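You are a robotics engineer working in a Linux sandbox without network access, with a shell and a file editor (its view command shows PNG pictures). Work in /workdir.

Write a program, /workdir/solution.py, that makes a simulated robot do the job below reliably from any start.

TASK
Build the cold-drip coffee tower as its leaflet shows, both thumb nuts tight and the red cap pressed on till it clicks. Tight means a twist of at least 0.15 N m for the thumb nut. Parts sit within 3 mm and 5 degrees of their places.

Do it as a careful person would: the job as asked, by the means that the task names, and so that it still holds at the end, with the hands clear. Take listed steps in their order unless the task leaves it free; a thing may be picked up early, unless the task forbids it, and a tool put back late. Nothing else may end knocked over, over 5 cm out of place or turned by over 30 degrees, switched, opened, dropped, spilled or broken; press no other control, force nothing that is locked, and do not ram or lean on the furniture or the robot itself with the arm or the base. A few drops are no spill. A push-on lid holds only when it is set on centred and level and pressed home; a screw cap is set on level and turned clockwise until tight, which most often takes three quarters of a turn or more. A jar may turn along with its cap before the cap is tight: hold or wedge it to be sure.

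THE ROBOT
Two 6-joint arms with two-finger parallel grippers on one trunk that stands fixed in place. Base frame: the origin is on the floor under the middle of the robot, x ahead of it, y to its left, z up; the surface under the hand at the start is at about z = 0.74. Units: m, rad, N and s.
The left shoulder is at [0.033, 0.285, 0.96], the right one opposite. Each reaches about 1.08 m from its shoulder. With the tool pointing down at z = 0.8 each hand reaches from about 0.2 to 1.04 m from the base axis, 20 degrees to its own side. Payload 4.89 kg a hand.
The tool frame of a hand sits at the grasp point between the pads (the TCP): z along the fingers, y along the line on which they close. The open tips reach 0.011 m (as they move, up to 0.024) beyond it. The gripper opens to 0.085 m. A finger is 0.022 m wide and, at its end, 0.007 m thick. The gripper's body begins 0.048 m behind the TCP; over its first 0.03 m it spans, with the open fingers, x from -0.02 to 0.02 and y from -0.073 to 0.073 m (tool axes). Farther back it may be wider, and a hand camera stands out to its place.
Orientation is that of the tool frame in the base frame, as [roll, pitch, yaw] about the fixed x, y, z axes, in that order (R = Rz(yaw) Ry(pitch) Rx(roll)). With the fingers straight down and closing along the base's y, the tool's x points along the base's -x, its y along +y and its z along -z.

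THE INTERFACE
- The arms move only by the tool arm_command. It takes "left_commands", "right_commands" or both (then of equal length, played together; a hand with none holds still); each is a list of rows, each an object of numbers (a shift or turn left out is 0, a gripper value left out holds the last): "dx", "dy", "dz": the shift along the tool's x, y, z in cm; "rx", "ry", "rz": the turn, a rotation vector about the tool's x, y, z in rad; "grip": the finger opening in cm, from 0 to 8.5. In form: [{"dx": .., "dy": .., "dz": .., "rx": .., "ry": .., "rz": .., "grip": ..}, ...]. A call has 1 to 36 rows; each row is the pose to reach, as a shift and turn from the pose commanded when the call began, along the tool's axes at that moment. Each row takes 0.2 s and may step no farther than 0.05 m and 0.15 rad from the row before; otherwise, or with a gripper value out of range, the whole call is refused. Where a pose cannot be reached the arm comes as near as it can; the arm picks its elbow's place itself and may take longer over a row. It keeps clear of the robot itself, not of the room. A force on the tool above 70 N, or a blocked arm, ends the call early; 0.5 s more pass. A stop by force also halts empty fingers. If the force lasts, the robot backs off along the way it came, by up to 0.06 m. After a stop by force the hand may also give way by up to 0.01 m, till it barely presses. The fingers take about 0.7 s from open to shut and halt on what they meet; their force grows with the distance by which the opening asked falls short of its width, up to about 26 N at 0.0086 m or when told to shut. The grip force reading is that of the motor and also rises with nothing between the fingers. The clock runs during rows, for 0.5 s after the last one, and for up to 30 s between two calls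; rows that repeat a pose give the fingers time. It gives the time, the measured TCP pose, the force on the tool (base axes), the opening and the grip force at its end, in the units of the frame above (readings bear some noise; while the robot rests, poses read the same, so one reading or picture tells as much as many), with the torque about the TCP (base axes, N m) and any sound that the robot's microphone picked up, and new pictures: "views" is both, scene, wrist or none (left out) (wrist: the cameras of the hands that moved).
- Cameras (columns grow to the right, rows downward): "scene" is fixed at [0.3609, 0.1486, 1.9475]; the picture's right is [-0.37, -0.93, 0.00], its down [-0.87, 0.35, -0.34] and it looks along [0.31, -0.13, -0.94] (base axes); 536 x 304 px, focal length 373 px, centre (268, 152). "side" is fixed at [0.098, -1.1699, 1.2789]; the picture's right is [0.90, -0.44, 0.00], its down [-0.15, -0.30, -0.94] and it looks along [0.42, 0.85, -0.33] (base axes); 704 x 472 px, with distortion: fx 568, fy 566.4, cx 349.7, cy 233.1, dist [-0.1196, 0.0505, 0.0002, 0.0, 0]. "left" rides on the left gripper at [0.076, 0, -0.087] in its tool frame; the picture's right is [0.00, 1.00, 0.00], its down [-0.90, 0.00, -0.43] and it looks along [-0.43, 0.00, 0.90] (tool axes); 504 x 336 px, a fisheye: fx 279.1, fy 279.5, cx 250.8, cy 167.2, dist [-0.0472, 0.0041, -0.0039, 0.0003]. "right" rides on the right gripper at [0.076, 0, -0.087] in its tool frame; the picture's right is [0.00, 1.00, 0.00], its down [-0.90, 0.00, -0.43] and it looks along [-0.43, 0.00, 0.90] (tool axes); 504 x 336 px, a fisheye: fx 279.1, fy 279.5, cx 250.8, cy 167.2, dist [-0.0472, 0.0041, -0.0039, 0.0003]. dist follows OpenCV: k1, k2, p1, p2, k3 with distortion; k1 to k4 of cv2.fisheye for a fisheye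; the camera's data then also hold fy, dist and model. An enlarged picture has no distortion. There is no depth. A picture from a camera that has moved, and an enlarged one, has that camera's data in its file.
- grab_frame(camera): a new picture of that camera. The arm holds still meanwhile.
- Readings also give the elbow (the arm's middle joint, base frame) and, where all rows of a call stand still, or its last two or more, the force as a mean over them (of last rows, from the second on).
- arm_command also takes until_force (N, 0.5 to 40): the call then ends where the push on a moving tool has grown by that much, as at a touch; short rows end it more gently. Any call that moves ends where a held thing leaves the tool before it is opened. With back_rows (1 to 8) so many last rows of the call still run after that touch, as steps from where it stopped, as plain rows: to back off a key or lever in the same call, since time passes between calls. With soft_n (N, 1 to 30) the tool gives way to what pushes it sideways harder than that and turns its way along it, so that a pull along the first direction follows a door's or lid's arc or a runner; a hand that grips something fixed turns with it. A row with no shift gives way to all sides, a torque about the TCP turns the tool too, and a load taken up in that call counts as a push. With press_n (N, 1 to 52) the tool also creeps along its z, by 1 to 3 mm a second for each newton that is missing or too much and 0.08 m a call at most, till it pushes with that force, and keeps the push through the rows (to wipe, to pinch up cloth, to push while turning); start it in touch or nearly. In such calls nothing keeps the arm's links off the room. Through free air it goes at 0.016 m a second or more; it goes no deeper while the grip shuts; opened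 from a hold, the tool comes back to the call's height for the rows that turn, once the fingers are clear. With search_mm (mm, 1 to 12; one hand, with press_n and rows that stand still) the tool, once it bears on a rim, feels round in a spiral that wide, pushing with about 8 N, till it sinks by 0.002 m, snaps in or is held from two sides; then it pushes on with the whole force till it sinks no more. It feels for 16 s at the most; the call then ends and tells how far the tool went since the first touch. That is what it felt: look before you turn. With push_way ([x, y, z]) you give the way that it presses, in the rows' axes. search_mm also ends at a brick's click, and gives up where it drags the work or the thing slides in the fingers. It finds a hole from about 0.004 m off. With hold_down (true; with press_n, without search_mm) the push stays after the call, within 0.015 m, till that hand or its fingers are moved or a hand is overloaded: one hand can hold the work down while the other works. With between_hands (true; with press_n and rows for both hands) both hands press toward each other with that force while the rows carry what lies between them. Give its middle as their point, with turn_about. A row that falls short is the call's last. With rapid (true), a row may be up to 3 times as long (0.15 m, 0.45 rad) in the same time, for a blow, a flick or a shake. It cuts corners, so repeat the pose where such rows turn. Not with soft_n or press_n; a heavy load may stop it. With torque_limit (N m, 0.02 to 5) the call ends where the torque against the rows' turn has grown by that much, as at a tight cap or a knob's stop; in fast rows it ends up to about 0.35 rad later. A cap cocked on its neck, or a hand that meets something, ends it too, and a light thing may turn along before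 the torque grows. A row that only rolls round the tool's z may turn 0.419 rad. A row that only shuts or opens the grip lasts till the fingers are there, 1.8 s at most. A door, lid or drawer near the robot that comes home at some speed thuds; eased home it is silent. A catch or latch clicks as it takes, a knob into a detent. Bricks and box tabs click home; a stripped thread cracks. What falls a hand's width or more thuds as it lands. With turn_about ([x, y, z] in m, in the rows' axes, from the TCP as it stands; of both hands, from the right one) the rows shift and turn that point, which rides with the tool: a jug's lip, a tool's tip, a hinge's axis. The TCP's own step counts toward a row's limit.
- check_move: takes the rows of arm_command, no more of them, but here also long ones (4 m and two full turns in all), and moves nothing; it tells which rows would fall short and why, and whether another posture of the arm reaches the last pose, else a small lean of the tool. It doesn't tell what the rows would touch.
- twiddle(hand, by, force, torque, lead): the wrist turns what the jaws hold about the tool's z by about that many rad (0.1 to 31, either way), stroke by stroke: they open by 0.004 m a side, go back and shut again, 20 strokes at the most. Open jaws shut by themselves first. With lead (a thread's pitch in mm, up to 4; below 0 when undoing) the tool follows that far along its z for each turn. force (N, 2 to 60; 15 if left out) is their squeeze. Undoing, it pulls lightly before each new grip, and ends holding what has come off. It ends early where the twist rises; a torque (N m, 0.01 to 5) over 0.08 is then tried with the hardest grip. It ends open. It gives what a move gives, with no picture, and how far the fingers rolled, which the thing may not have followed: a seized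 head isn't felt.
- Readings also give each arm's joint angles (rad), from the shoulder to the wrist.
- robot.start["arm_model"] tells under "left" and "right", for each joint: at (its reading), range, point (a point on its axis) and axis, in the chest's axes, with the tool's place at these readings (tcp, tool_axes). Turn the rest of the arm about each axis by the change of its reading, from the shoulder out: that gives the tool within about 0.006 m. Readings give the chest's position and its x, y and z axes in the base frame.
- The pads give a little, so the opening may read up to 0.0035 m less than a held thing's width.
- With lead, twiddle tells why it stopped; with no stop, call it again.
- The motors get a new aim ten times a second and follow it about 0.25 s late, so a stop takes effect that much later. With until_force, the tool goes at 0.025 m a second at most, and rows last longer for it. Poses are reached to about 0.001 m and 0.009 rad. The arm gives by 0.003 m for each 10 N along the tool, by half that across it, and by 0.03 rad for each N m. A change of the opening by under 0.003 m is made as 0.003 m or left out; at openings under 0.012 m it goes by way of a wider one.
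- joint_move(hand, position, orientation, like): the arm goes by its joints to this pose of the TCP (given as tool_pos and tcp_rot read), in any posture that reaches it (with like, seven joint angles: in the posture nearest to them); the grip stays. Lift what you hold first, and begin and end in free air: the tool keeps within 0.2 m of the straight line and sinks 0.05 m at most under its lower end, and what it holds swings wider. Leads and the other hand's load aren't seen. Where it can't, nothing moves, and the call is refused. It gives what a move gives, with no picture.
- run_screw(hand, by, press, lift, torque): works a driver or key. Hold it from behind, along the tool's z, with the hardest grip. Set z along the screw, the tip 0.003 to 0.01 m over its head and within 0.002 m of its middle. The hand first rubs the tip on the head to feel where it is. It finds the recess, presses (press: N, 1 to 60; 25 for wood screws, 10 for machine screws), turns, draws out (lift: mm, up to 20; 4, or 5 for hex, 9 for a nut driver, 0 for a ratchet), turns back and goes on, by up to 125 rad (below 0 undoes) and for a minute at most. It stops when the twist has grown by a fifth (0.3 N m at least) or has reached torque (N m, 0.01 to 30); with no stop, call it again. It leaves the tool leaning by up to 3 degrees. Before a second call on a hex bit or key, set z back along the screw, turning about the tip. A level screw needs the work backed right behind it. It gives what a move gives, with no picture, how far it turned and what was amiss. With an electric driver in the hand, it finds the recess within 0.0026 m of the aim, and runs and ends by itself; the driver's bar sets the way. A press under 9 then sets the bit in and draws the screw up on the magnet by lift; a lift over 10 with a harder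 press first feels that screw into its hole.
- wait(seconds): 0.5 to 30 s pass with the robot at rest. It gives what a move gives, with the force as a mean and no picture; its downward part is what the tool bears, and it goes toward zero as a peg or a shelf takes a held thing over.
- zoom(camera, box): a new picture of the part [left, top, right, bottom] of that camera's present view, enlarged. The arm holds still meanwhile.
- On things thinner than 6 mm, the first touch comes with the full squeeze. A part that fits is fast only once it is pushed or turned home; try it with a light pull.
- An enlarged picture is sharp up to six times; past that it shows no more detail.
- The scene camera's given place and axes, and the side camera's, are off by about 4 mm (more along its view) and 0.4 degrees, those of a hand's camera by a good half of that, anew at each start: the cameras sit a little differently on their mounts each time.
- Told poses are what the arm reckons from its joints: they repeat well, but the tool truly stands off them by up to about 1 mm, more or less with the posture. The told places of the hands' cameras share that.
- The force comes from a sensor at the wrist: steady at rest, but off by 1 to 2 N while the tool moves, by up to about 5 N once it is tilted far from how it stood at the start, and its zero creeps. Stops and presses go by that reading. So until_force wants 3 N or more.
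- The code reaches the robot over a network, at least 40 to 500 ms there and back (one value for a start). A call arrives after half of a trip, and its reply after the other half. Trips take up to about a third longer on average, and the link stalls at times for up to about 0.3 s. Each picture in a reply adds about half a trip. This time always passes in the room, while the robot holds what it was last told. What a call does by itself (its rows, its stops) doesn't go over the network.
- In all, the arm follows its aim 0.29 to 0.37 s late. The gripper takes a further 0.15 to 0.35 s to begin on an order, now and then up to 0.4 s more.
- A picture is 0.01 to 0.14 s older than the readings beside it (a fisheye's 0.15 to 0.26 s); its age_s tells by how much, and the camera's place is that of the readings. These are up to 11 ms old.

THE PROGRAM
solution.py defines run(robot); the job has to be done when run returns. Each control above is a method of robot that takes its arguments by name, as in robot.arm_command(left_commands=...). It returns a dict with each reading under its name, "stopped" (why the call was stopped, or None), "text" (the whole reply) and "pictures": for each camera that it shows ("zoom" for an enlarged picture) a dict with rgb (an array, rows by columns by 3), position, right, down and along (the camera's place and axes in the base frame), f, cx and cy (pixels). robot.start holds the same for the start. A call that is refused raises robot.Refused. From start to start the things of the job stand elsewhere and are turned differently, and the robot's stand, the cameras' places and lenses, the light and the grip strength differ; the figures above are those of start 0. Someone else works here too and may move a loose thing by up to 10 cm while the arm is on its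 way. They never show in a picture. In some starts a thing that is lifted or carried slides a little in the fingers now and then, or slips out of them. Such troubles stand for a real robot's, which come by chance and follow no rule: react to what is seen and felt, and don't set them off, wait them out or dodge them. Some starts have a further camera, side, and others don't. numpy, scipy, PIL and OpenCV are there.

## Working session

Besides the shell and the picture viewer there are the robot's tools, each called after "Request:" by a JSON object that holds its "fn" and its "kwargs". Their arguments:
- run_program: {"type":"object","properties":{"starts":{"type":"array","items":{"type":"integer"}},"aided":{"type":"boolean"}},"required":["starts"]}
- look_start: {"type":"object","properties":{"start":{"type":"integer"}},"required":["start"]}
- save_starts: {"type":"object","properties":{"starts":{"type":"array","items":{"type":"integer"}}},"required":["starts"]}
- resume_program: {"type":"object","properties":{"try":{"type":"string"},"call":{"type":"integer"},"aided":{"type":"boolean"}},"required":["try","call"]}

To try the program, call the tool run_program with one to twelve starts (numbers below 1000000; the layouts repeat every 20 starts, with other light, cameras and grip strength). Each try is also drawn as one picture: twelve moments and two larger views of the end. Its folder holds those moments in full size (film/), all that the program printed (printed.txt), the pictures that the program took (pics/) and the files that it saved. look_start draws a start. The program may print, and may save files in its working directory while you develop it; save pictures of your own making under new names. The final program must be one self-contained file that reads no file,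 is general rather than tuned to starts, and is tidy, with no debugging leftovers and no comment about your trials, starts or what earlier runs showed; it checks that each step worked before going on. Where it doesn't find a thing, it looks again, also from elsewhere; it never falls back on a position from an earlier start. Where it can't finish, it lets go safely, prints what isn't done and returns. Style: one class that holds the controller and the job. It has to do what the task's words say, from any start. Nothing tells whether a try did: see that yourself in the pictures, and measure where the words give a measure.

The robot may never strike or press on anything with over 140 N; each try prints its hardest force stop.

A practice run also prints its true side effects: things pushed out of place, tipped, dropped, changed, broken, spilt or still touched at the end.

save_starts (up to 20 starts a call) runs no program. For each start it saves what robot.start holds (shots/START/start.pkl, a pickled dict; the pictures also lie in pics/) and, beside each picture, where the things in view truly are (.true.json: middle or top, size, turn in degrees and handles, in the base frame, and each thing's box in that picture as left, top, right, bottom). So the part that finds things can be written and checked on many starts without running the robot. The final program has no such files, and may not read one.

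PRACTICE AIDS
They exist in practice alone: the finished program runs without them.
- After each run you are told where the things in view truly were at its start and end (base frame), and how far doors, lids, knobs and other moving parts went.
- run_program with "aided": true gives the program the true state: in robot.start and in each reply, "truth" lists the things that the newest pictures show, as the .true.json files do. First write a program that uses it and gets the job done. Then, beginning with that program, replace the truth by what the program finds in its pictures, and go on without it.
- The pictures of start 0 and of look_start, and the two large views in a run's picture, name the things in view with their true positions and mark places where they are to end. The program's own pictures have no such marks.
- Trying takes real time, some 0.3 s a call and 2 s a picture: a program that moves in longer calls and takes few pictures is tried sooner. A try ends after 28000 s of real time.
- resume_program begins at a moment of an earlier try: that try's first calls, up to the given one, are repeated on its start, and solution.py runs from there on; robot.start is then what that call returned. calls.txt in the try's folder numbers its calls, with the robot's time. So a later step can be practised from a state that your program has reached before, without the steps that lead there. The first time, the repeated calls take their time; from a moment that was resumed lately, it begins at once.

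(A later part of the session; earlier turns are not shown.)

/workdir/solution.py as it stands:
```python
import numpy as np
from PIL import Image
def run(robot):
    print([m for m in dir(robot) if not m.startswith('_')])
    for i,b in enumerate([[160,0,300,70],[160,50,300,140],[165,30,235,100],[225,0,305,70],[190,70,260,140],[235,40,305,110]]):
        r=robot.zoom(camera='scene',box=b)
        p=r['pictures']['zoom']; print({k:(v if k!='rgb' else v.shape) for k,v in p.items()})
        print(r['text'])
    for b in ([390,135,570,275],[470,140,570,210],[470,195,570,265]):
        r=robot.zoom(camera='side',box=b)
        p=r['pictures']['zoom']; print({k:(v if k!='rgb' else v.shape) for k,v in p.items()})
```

View /workdir/runs/002_start0/film.png

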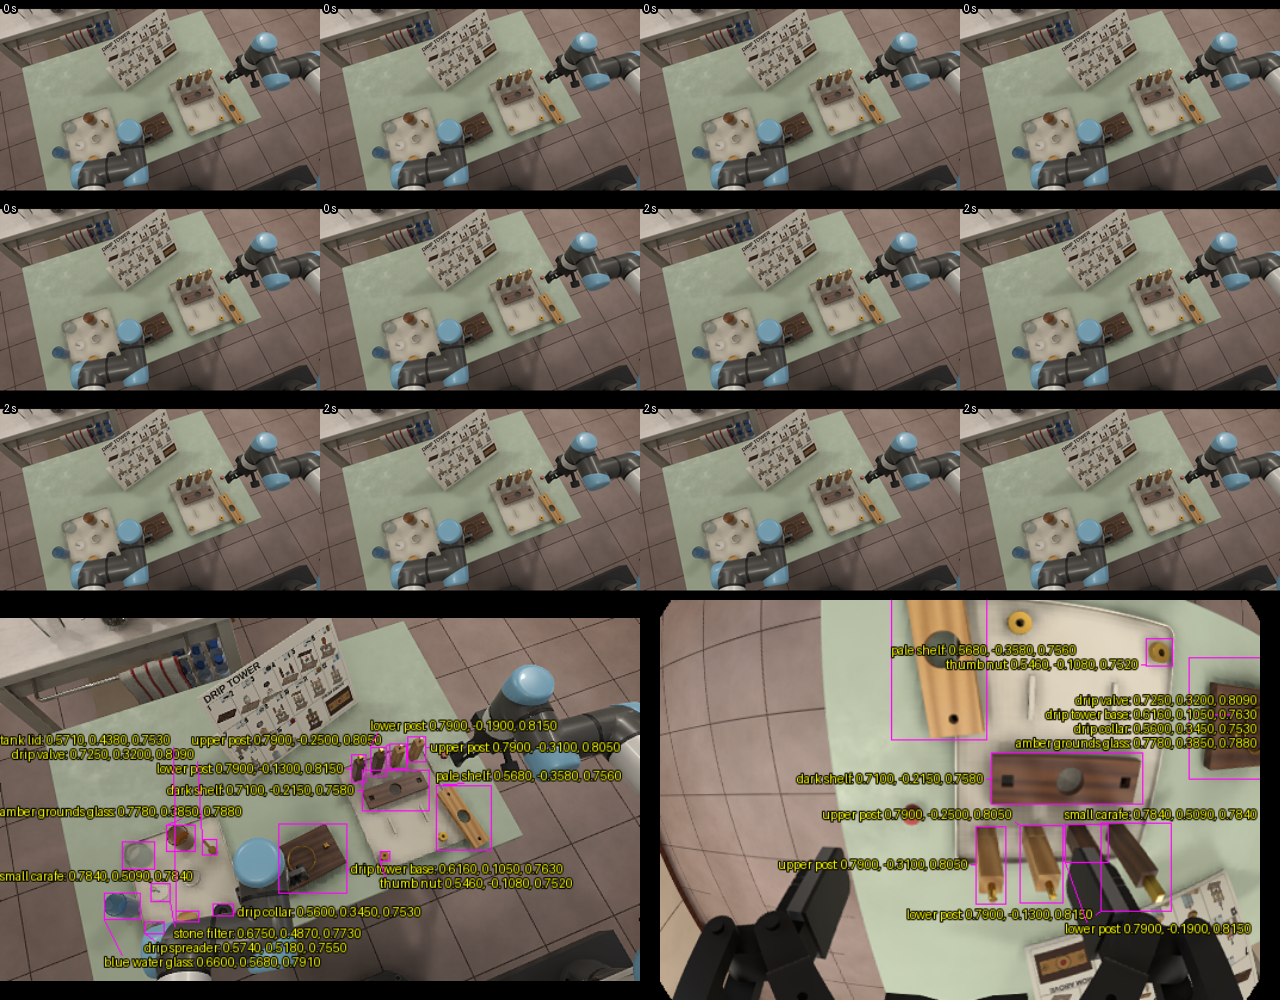

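```bash
cd /workdir; python3 -c "
from PIL import Image
W=Image.new('RGB',(1072,912))
for i in range(6):
    W.paste(Image.open(f'runs/002_start0/pics/00{i+1}_zoom.png'),((i%2)*536,(i//2)*304))
W.resize((1608,1368),Image.LANCZOS).save('pics/leaf.png')
"
```

```text
(no output)
```

View /workdir/pics/leaf.png

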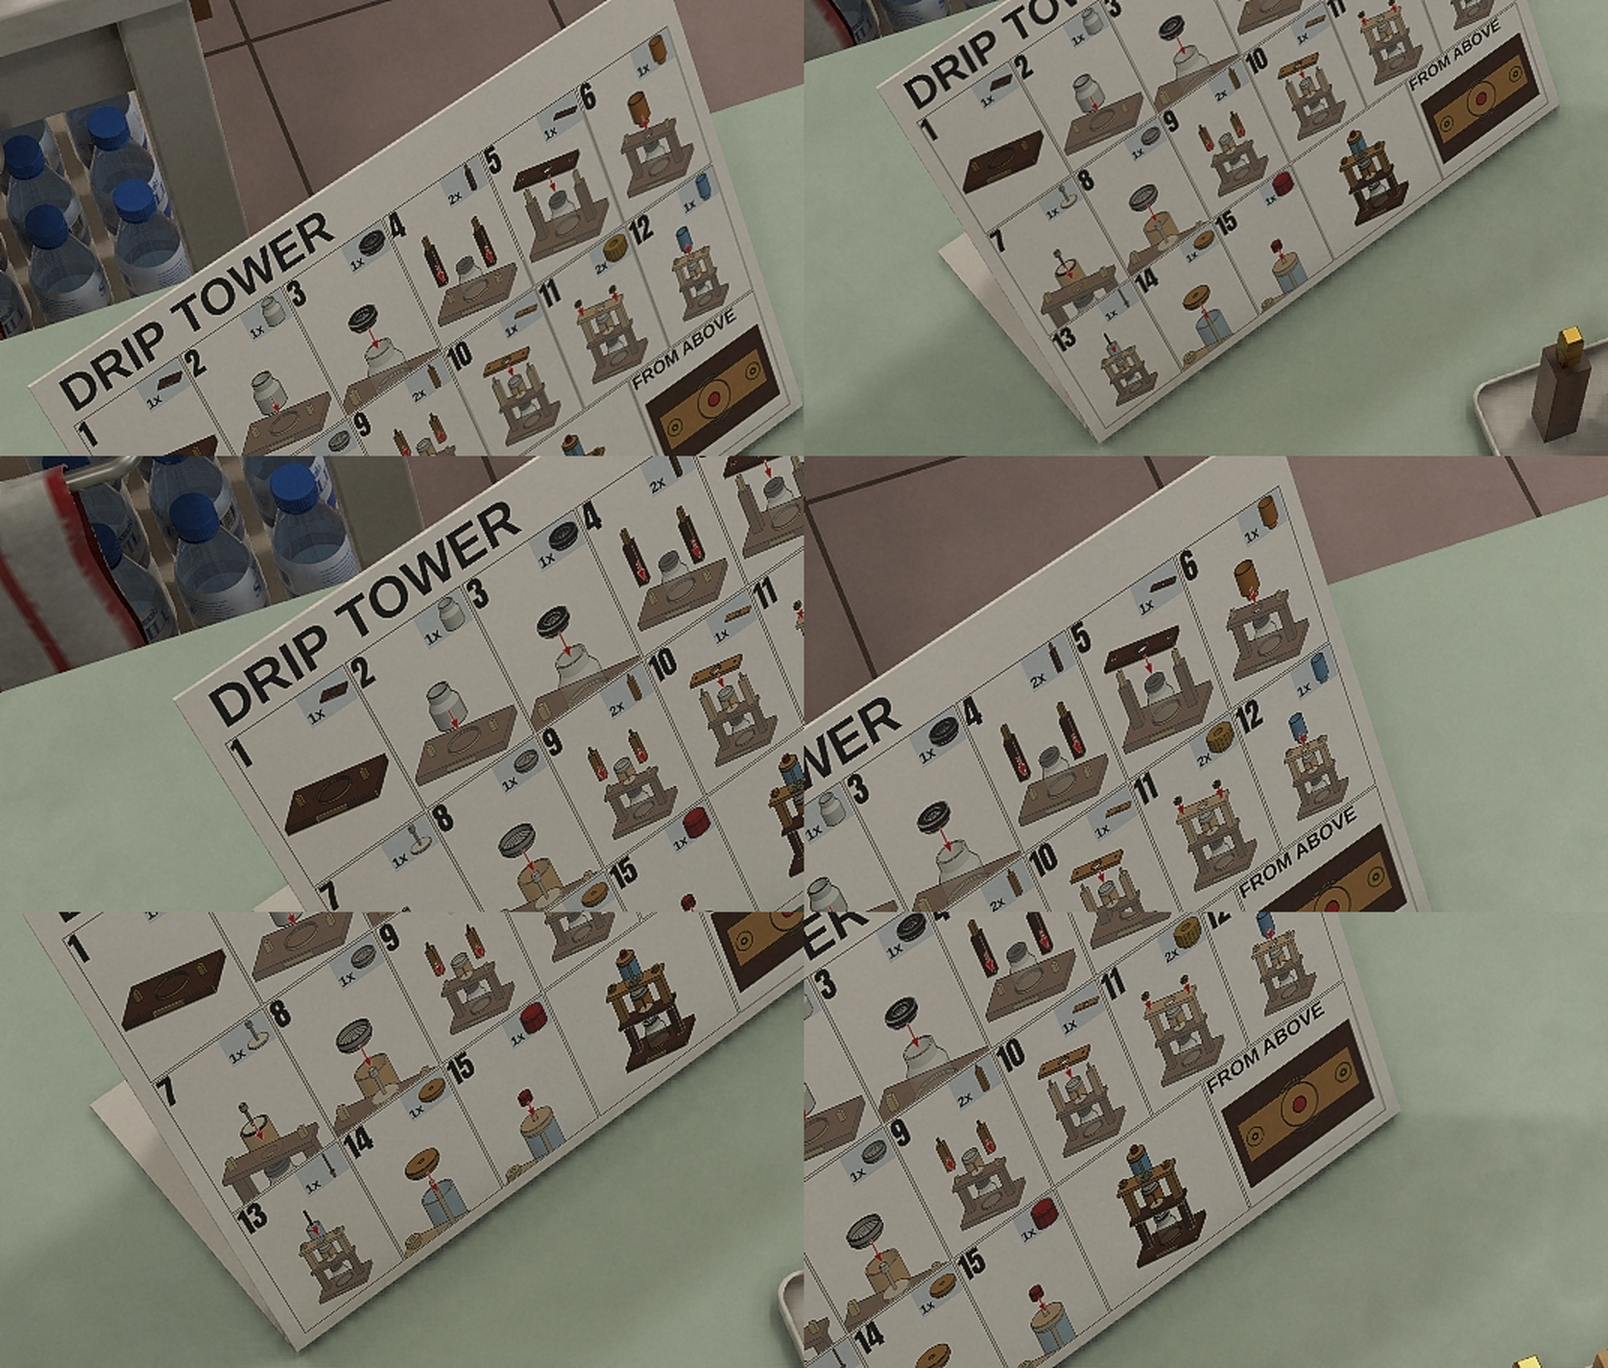

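```bash
cd /workdir; cat > lib0.py <<'E'
import numpy as np, cv2, time, pickle
from scipy.spatial.transform import Rotation as Rot
def frame(yaw=0.,pitch=0.):
    # yaw 0: closing along y, camera toward the robot; pitch>0: fingers lean forward
    return Rot.from_euler('z',yaw).as_matrix()@Rot.from_euler('y',-pitch).as_matrix()@np.diag([-1.,1,-1])
CAMP=np.array([0.076,0,-0.087]); CAMA=np.array([-0.43,0,0.9028])
class Bot:
    def __init__(s,robot):
        s.r=robot; s.st=dict(robot.start)
    def upd(s,d):
        s.st.update(d); return d
    def pose(s,h):
        return np.array(s.st[h+'_tool_pos']),Rot.from_euler('xyz',s.st[h+'_tcp_rot']).as_matrix()
    def move(s,h,p=None,R=None,grip=None,step=0.04,rstep=0.13,**kw):
        while True:
            p0,R0=s.pose(h)
            if p is None:p=p0
            if R is None:R=R0
            d=R0.T@(np.array(p)-p0); w=Rot.from_matrix(R0.T@R).as_rotvec()
            n=max(1,int(np.ceil(max(np.linalg.norm(d)/step,np.linalg.norm(w)/rstep))))
            rows=[]
            for i in range(1,min(n,36)+1):
                a=d*i/n*100;b=w*i/n
                row=dict(dx=a[0],dy=a[1],dz=a[2],rx=b[0],ry=b[1],rz=b[2])
                if grip is not None: row['grip']=grip*100
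                rows.append({k:float(v) for k,v in row.items()})
            o=s.upd(s.r.arm_command(**{h+'_commands':rows},**kw))
            if n<=36 or o['stopped']: return o
    def aim(s,h,target,dist,yaw,pitch):
        R=frame(yaw,pitch); c=np.array(target)-R@CAMA*dist
        return s.move(h,c-R@CAMP,R)
    def zoom(s,h,k,c=(250.8,167.2)):
        w,hh=252/k,168/k
        return s.r.zoom(camera=h,box=[c[0]-w,c[1]-hh,c[0]+w,c[1]+hh])['pictures']['zoom']
E
python3 - <<'E'
import json,numpy as np
c=json.load(open('/workdir/shots/0/pics/000_scene.json'))
for u,v in [(208,136),(298,77)]:
    d=np.array(c['along'])+np.array(c['right'])*(u-c['cx'])/c['f']+np.array(c['down'])*(v-c['cy'])/c['f']
    print(np.array(c['position'])+d*(0.74-c['position'][2])/d[2])
E
cat lib0.py > solution.py; cat >> solution.py <<'E'
def run(robot):
    b=Bot(robot); t=time.time()
    def L(o): print(o['text'].replace('\n',' | ')[:700])
    # leaflet
    L(b.aim('left',[1.10,0.03,0.86],0.42,-0.25,0.55))
    o=robot.grab_frame(camera='left'); print(o['text'])
    for c in [(180,120),(250,120),(320,120),(180,170),(250,170),(320,170),(180,220),(250,220),(320,220)]:
        z=b.zoom('left',6,c)
    print({k:v for k,v in z.items() if k!='rgb'})
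    print(time.time()-t)
E
```

```text
[0.896927   0.16033928 0.74      ]
[ 0.997259   -0.22475077  0.74      ]
```

Request:
{"fn": "run_program", "kwargs": {"starts": [0]}}

```text
start 0: the program ran to its end; ended at 5 s after 11 calls; force stops 0; side effects: none; picture: runs/003_start0/film.png
truly, at the start (base frame, m): drip tower base middle [0.616, 0.105, 0.763], turned -84.0 degrees; small carafe middle [0.784, 0.509, 0.784], turned 71.0 degrees; drip collar middle [0.56, 0.345, 0.753], turned -90.0 degrees; lower post middle [0.79, -0.13, 0.815], turned -90.0 degrees; upper post middle [0.79, -0.25, 0.805], turned -90.0 degrees; lower post middle [0.79, -0.19, 0.815], turned -90.0 degrees; upper post middle [0.79, -0.31, 0.805], turned -90.0 degrees; dark shelf middle [0.71, -0.215, 0.758], turned -90.0 degrees; pale shelf middle [0.568, -0.358, 0.756], turned 9.0 degrees; amber grounds glass middle [0.778, 0.385, 0.788], turned -90.0 degrees; stone filter middle [0.675, 0.487, 0.773], turned -90.0 degrees; drip spreader middle [0.574, 0.518, 0.755], turned -88.0 degrees; blue water glass middle [0.66, 0.568, 0.791], turned -95.0 degrees; drip valve middle [0.725, 0.32, 0.809], turned -90.0 degrees; tank lid middle [0.571, 0.438, 0.753], turned -88.0 degrees; thumb nut middle [0.546, -0.108, 0.752], turned 104.0 degrees
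truly, at the end (base frame, m): drip tower base middle [0.616, 0.105, 0.763], turned -84.0 degrees; small carafe middle [0.784, 0.509, 0.784], turned 71.0 degrees; drip collar middle [0.56, 0.345, 0.753], turned -90.0 degrees; lower post middle [0.79, -0.13, 0.815], turned -90.0 degrees; upper post middle [0.79, -0.25, 0.805], turned -90.0 degrees; lower post middle [0.79, -0.19, 0.815], turned -90.0 degrees; upper post middle [0.79, -0.31, 0.805], turned -90.0 degrees; dark shelf middle [0.71, -0.215, 0.758], turned -90.0 degrees; pale shelf middle [0.568, -0.358, 0.756], turned 9.0 degrees; amber grounds glass middle [0.778, 0.385, 0.788], turned -90.0 degrees; stone filter middle [0.675, 0.487, 0.773], turned -90.0 degrees; drip spreader middle [0.574, 0.518, 0.755], turned -88.0 degrees; blue water glass middle [0.66, 0.568, 0.791], turned -95.0 degrees; drip valve middle [0.725, 0.32, 0.809], turned -90.0 degrees; tank lid middle [0.571, 0.438, 0.753], turned -88.0 degrees; thumb nut middle [0.546, -0.108, 0.752], turned 104.0 degrees
time: 2.6 | left_tool_pos: [0.8653, 0.0899, 1.0543] | left_tcp_rot: [3.142, 0.548, 2.892] | left_wrist_force: [0.3, 0.0, -0.1] | left_torque: [0.01, 0.06, -0.02] | left_grip_width: 0.0852 | left_grasp_force: 0.0 | left_joint angles: [0.232, 0.674, 0.0, 1.112, 2.332, 1.562, -0.016] | left_elbow: [0.3159, 0.352, 1.2919] | right_tool_pos: [0.6455, -0.3427, 1.0159] | right_tcp_rot: [3.142, 0.002, 3.141] | right_wrist_force: [-0.3, 0.1, 0.0] | right_torque: [-0.02, -0.06, 0.0] | right_grip_width: 0.0852 | right_grasp_force: 0.0 | right_joint angles: [-0.098, 0.239, 0.0, 1.63, 1.871, 1.571, -0.098] | right_elbow: [0.1612, -0.423, 1.373] | left joints allow a turn about the tool's z of: [2.967, -2.
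taken
{'position': array([0.759 , 0.1175, 1.0889]), 'right': array([ 2.491e-01,  9.685e-01, -3.000e-04]), 'down': array([ 0.5274, -0.1353,  0.8388]), 'along': array([ 0.8123, -0.2092, -0.5444]), 'f': 1473.1, 'cx': -144.5, 'cy': -49.0, 'age_s': 0.26}
8.49160647392273
```

```bash
cd /workdir; cat runs/003_start0/printed.txt | head -2 | cut -c600-; cat > mont.py <<'E'
import sys,glob
from PIL import Image, ImageDraw
def mont(files,out,cols=3,scale=1.0):
    ims=[Image.open(f).convert('RGB') for f in files]
    w=max(i.size[0] for i in ims);h=max(i.size[1] for i in ims)
    W=Image.new('RGB',(w*cols,h*((len(ims)+cols-1)//cols)))
    for k,(i,f) in enumerate(zip(ims,files)):
        ImageDraw.Draw(i).text((3,3),f.split('/')[-1],fill=(255,255,0))
        W.paste(i,((k%cols)*w,(k//cols)*h))
    if scale!=1: W=W.resize((int(W.size[0]*scale),int(W.size[1]*scale)),Image.LANCZOS)
    W.save(out)
if __name__=='__main__':
    mont(sys.argv[4:],sys.argv[1],int(sys.argv[2]),float(sys.argv[3]))
E
ls runs/003_start0/pics/*.png; python3 mont.py pics/m.png 3 1 $(ls runs/003_start0/pics/*zoom.png)
```

```text
 | right_elbow: [0.1612, -0.423, 1.373] | left joints allow a turn about the tool's z of: [2.967, -2.

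runs/003_start0/pics/000_left.png
runs/003_start0/pics/000_right.png
runs/003_start0/pics/000_scene.png
runs/003_start0/pics/000_side.png
runs/003_start0/pics/002_left.png
runs/003_start0/pics/003_zoom.png
runs/003_start0/pics/004_zoom.png
runs/003_start0/pics/005_zoom.png
runs/003_start0/pics/006_zoom.png
runs/003_start0/pics/007_zoom.png
runs/003_start0/pics/008_zoom.png
runs/003_start0/pics/009_zoom.png
runs/003_start0/pics/010_zoom.png
runs/003_start0/pics/011_zoom.png
```

View /workdir/pics/m.png

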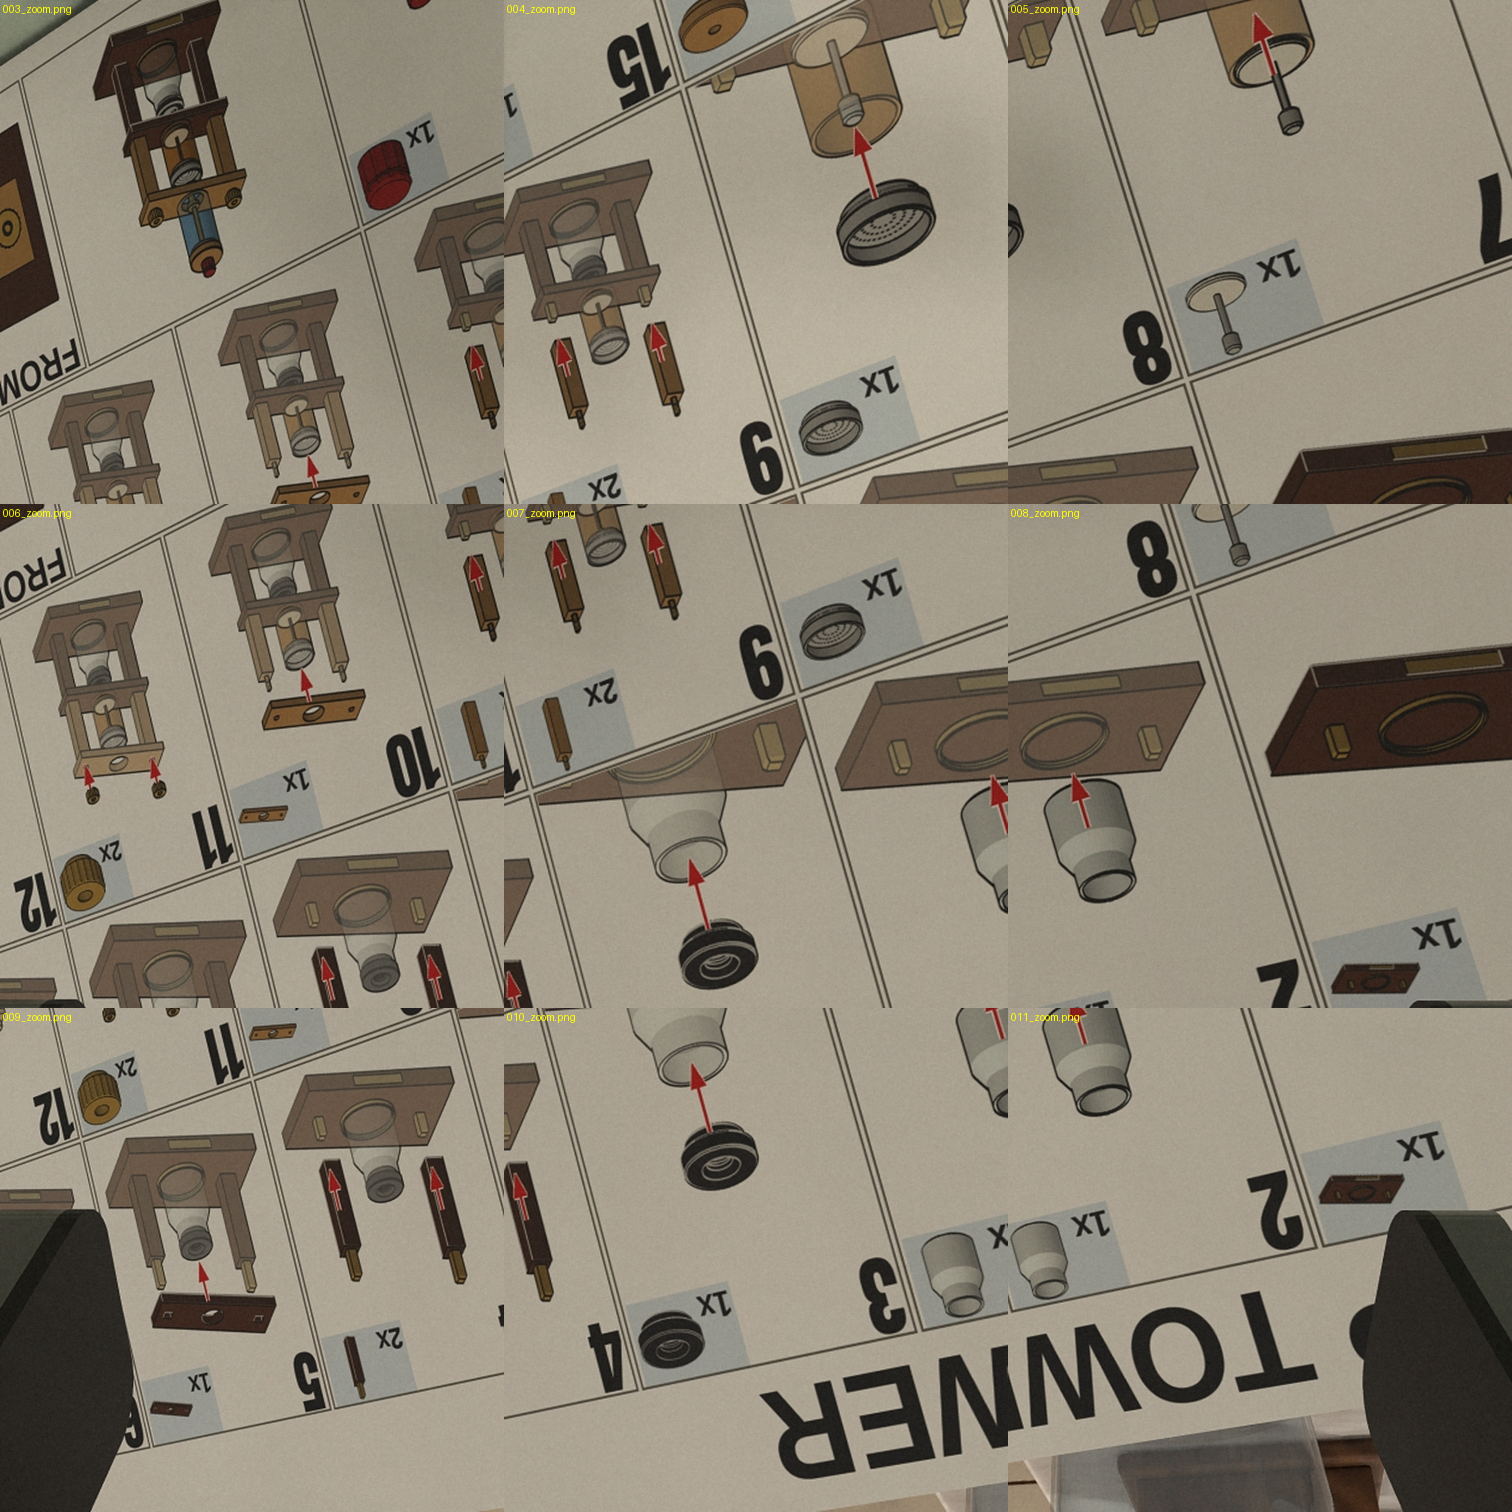

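```bash
cd /workdir; python3 -c "import torch" ; python3 -c "import sklearn"; python3 -c "import mujoco"; python3 -c "import matplotlib; print('mpl')"; python3 -c "import numba"; which gcc g++; free -g | head -2
cat >> lib0.py <<'E'
    def zoom_at(s,h,P,size):
        # zoom on world point P, covering `size` m
        p,R=s.pose(h); c=p+R@CAMP
        Rc=R@np.array([[0,1,0],[-0.9028,0,-0.43],[-0.43,0,0.9028]]).T
        q=Rc.T@(np.array(P)-c); r=np.hypot(q[0],q[1]); th=np.arctan2(r,q[2])
        td=th*(1-0.0472*th**2+0.0041*th**4); u=250.8+279.1*td*q[0]/max(r,1e-9); v=167.2+279.5*td*q[1]/max(r,1e-9)
        w=max(42,279*size/2/np.linalg.norm(q))
        return s.r.zoom(camera=h,box=[float(u-w),float(v-w),float(u+w),float(v+w)])['pictures']['zoom']
E
cat lib0.py > solution.py; cat >> solution.py <<'E'
def run(robot):
    b=Bot(robot); t=time.time()
    def L(o): print(o['text'].replace('\n',' | '))
    G=dict(amber=[0.778,0.385,0.788],blue=[0.68,0.397,0.795],collar=[0.56,0.345,0.753],spr=[0.569,0.507,0.754],valve=[0.725,0.32,0.809],car=[0.762,0.511,0.784],fil=[0.675,0.487,0.773],lid=[0.585,0.415,0.753])
    L(b.move('left',[0.5,0.42,1.0],frame(0,0.3)))
    L(b.move('left',[0.47,0.44,0.89],frame(0,0.85)))
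    robot.grab_frame(camera='left')
    for k,P in G.items(): z=b.zoom_at('left',P,0.15 if k in('amber','blue','valve') else 0.1); print(k,z['f'],z['cx'],z['cy'],z['rgb'].shape)
    L(b.move('left',[0.68,0.42,1.0],frame(0,-0.3)))
    robot.grab_frame(camera='left')
    for k,P in G.items(): z=b.zoom_at('left',P,0.1); print(k,z['f'],z['cx'],z['cy'],z['rgb'].shape)
    L(b.move('left',[0.45,0.5,1.05],frame(0,0)))
    L(b.move('right',[0.5,-0.2,1.0],frame(0,0.3)))
    L(b.move('right',[0.47,-0.15,0.89],frame(0,0.85)))
    robot.grab_frame(camera='right')
    W=[([0.79,-0.16,0.815],0.17),([0.79,-0.28,0.815],0.17),([0.536,-0.124,0.752],0.05),([0.548,-0.29,0.752],0.05),([0.63,0.096,0.763],0.2),([0.66,-0.215,0.76],0.2)]
    for P,sz in W: b.zoom_at('right',P,sz)
    L(b.move('right',[0.66,-0.2,1.0],frame(0,-0.3)))
    robot.grab_frame(camera='right')
    for P,sz in W: b.zoom_at('right',P,sz)
    print(time.time()-t)
E
```

```text
               total        used        free      shared  buff/cache   available
Mem:               3           0           3           0           0           3Traceback (most recent call last):
  File "<string>", line 1, in <module>
    import torch
ModuleNotFoundError: No module named 'torch'
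Traceback (most recent call last):
  File "<string>", line 1, in <module>
    import sklearn
ModuleNotFoundError: No module named 'sklearn'
Traceback (most recent call last):
  File "<string>", line 1, in <module>
    import matplotlib; print('mpl')
    ^^^^^^^^^^^^^^^^^
ModuleNotFoundError: No module named 'matplotlib'
Traceback (most recent call last):
  File "<string>", line 1, in <module>
    import numba
ModuleNotFoundError: No module named 'numba'
which: no gcc in (/usr/local/sbin:/usr/local/bin:/usr/sbin:/usr/bin:/sbin:/bin)
which: no g++ in (/usr/local/sbin:/usr/local/bin:/usr/sbin:/usr/bin:/sbin:/bin)
```

Request:
{"fn": "run_program", "kwargs": {"starts": [2]}}

```text
start 2: the program crashed; ended at 16 s after 30 calls; force stops 0; side effects: none; picture: runs/004_start2/film.png
truly, at the start (base frame, m): drip tower base middle [0.63, 0.096, 0.763], turned -90.0 degrees; small carafe middle [0.762, 0.511, 0.784], turned -57.0 degrees; drip collar middle [0.56, 0.345, 0.753], turned -90.0 degrees; lower post middle [0.79, -0.13, 0.815], turned -90.0 degrees; upper post middle [0.79, -0.25, 0.805], turned -90.0 degrees; lower post middle [0.79, -0.19, 0.815], turned -90.0 degrees; upper post middle [0.79, -0.31, 0.805], turned -90.0 degrees; dark shelf middle [0.71, -0.215, 0.758], turned -90.0 degrees; pale shelf middle [0.618, -0.215, 0.758], turned -90.0 degrees; amber grounds glass middle [0.778, 0.385, 0.788], turned -90.0 degrees; stone filter middle [0.675, 0.487, 0.773], turned -90.0 degrees; drip spreader middle [0.569, 0.507, 0.754], turned 128.0 degrees; blue water glass middle [0.68, 0.397, 0.795], turned -90.0 degrees; drip valve middle [0.725, 0.32, 0.809], turned -90.0 degrees; tank lid middle [0.585, 0.415, 0.753], turned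 -90.0 degrees; thumb nut middle [0.536, -0.124, 0.752], turned -44.0 degrees
truly, at the end (base frame, m): drip tower base middle [0.63, 0.096, 0.763], turned -90.0 degrees; small carafe middle [0.762, 0.511, 0.784], turned -57.0 degrees; drip collar middle [0.56, 0.345, 0.753], turned -90.0 degrees; lower post middle [0.79, -0.13, 0.815], turned -90.0 degrees; upper post middle [0.79, -0.25, 0.805], turned -90.0 degrees; lower post middle [0.79, -0.19, 0.815], turned -90.0 degrees; upper post middle [0.79, -0.31, 0.805], turned -90.0 degrees; dark shelf middle [0.71, -0.215, 0.758], turned -90.0 degrees; pale shelf middle [0.618, -0.215, 0.758], turned -90.0 degrees; amber grounds glass middle [0.778, 0.385, 0.788], turned -90.0 degrees; stone filter middle [0.675, 0.487, 0.773], turned -90.0 degrees; drip spreader middle [0.569, 0.507, 0.754], turned 128.0 degrees; blue water glass middle [0.68, 0.397, 0.795], turned -90.0 degrees; drip valve middle [0.725, 0.32, 0.809], turned -90.0 degrees; tank lid middle [0.585, 0.415, 0.753], turned -90.0 degrees; thumb nut middle [0.536, -0.124, 0.752], turned -44.0 degrees
tool_pos: [0.4493, 0.4988, 1.0497] | left_tcp_rot: [3.142, -0.004, -3.14] | left_wrist_force: [0.6, -0.3, -0.2] | left_torque: [0.04, 0.08, 0.02] | left_grip_width: 0.0853 | left_grasp_force: 0.1 | left_joint angles: [-0.543, -0.26, 0.0, 2.033, 1.77, 1.573, -0.541] | left_elbow: [-0.03, 0.3581, 1.3711] | right_tool_pos: [0.4999, -0.2002, 1.0002] | right_tcp_rot: [-3.138, 0.302, 3.141] | right_wrist_force: [0.0, 1.6, 0.2] | right_torque: [-0.2, -0.01, -0.05] | right_grip_width: 0.0853 | right_grasp_force: 0.1 | right_joint angles: [0.223, -0.084, 0.0, 2.135, 2.346, 1.641, 0.215] | right_elbow: [0.0241, -0.4211, 1.3839] | right joints allow a turn about the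 tool's z of: [2.793, -3.142] | chest position: [-0.0002, 0.0002, 0.9599] | chest axes: [[1.0, -0.0001, 0.0001], [0.0001, 1.0, -0.0001], [-0.0001, 0.0001, 1.0]]
time: 15.0 | left_tool_pos: [0.4494, 0.499, 1.0496] | left_tcp_rot: [3.142, -0.004, -3.14] | left_wrist_force: [0.3, -0.7, 0.2] | left_torque: [0.09, 0.02, 0.0] | left_grip_width: 0.0853 | left_grasp_force: 0.1 | left_joint angles: [-0.543, -0.26, 0.0, 2.033, 1.772, 1.573, -0.541] | left_elbow: [-0.03, 0.3581, 1.3711] | right_tool_pos: [0.4698, -0.1494, 0.8906] | right_tcp_rot: [3.133, 0.847, 3.131] | right_wrist_force: [0.4, 4.1, 0.4] | right_torque: [-0.38, 0.04, -0.41] | right_grip_width: 0.0853 | right_grasp_force: 0.0 | right_joint angles: [0.48, 0.361, 0.0, 2.505, 3.653, 1.922, 0.339] | right_elbow: [0.1898, -0.3439, 1.3579] | right joints allow a turn about the tool's z of: [2.618, -3.316] | chest position: [-0.0, 0.0003, 0.9599] | chest axes: [[1.0, 0.0, -0.0001], [0.0, 1.0, -0.0001], [0.0001, 0.0001, 1.0]]
Traceback (most recent call last):
  File "solution.py", line 59, in run
    for P,sz in W: b.zoom_at('right',P,sz)
                   ~~~~~~~~~^^^^^^^^^^^^^^
  File "solution.py", line 42, in zoom_at
    return s.r.zoom(camera=h,box=[float(u-w),float(v-w),float(u+w),float(v+w)])['pictures']['zoom']
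           ~~~~~~~~^^^^^^^^^^^^^^^^^^^^^^^^^^^^^^^^^^^^^^^^^^^^^^^^^^^^^^^^^^^^
Refused: 508.43318383691184 is not a number from 0 to 504
```

```bash
cd /workdir; R=runs/004_start2/pics; ls $R/*.png | tr '\n' ' '; python3 mont.py pics/m.png 3 1 $(ls $R/*.png | sed -n '5,13p'); python3 mont.py pics/m2.png 3 1 $(ls $R/*.png | sed -n '14,22p'); python3 mont.py pics/m3.png 3 1 $(ls $R/*.png | sed -n '23,40p')
```

```text
runs/004_start2/pics/000_left.png runs/004_start2/pics/000_right.png runs/004_start2/pics/000_scene.png runs/004_start2/pics/000_side.png runs/004_start2/pics/003_left.png runs/004_start2/pics/004_zoom.png runs/004_start2/pics/005_zoom.png runs/004_start2/pics/006_zoom.png runs/004_start2/pics/007_zoom.png runs/004_start2/pics/008_zoom.png runs/004_start2/pics/009_zoom.png runs/004_start2/pics/010_zoom.png runs/004_start2/pics/011_zoom.png runs/004_start2/pics/014_left.png runs/004_start2/pics/015_zoom.png runs/004_start2/pics/016_zoom.png runs/004_start2/pics/017_zoom.png runs/004_start2/pics/018_zoom.png runs/004_start2/pics/019_zoom.png runs/004_start2/pics/020_zoom.png runs/004_start2/pics/021_zoom.png runs/004_start2/pics/022_zoom.png runs/004_start2/pics/027_right.png runs/004_start2/pics/028_zoom.png runs/004_start2/pics/029_zoom.png runs/004_start2/pics/030_zoom.png runs/004_start2/pics/031_zoom.png 
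```

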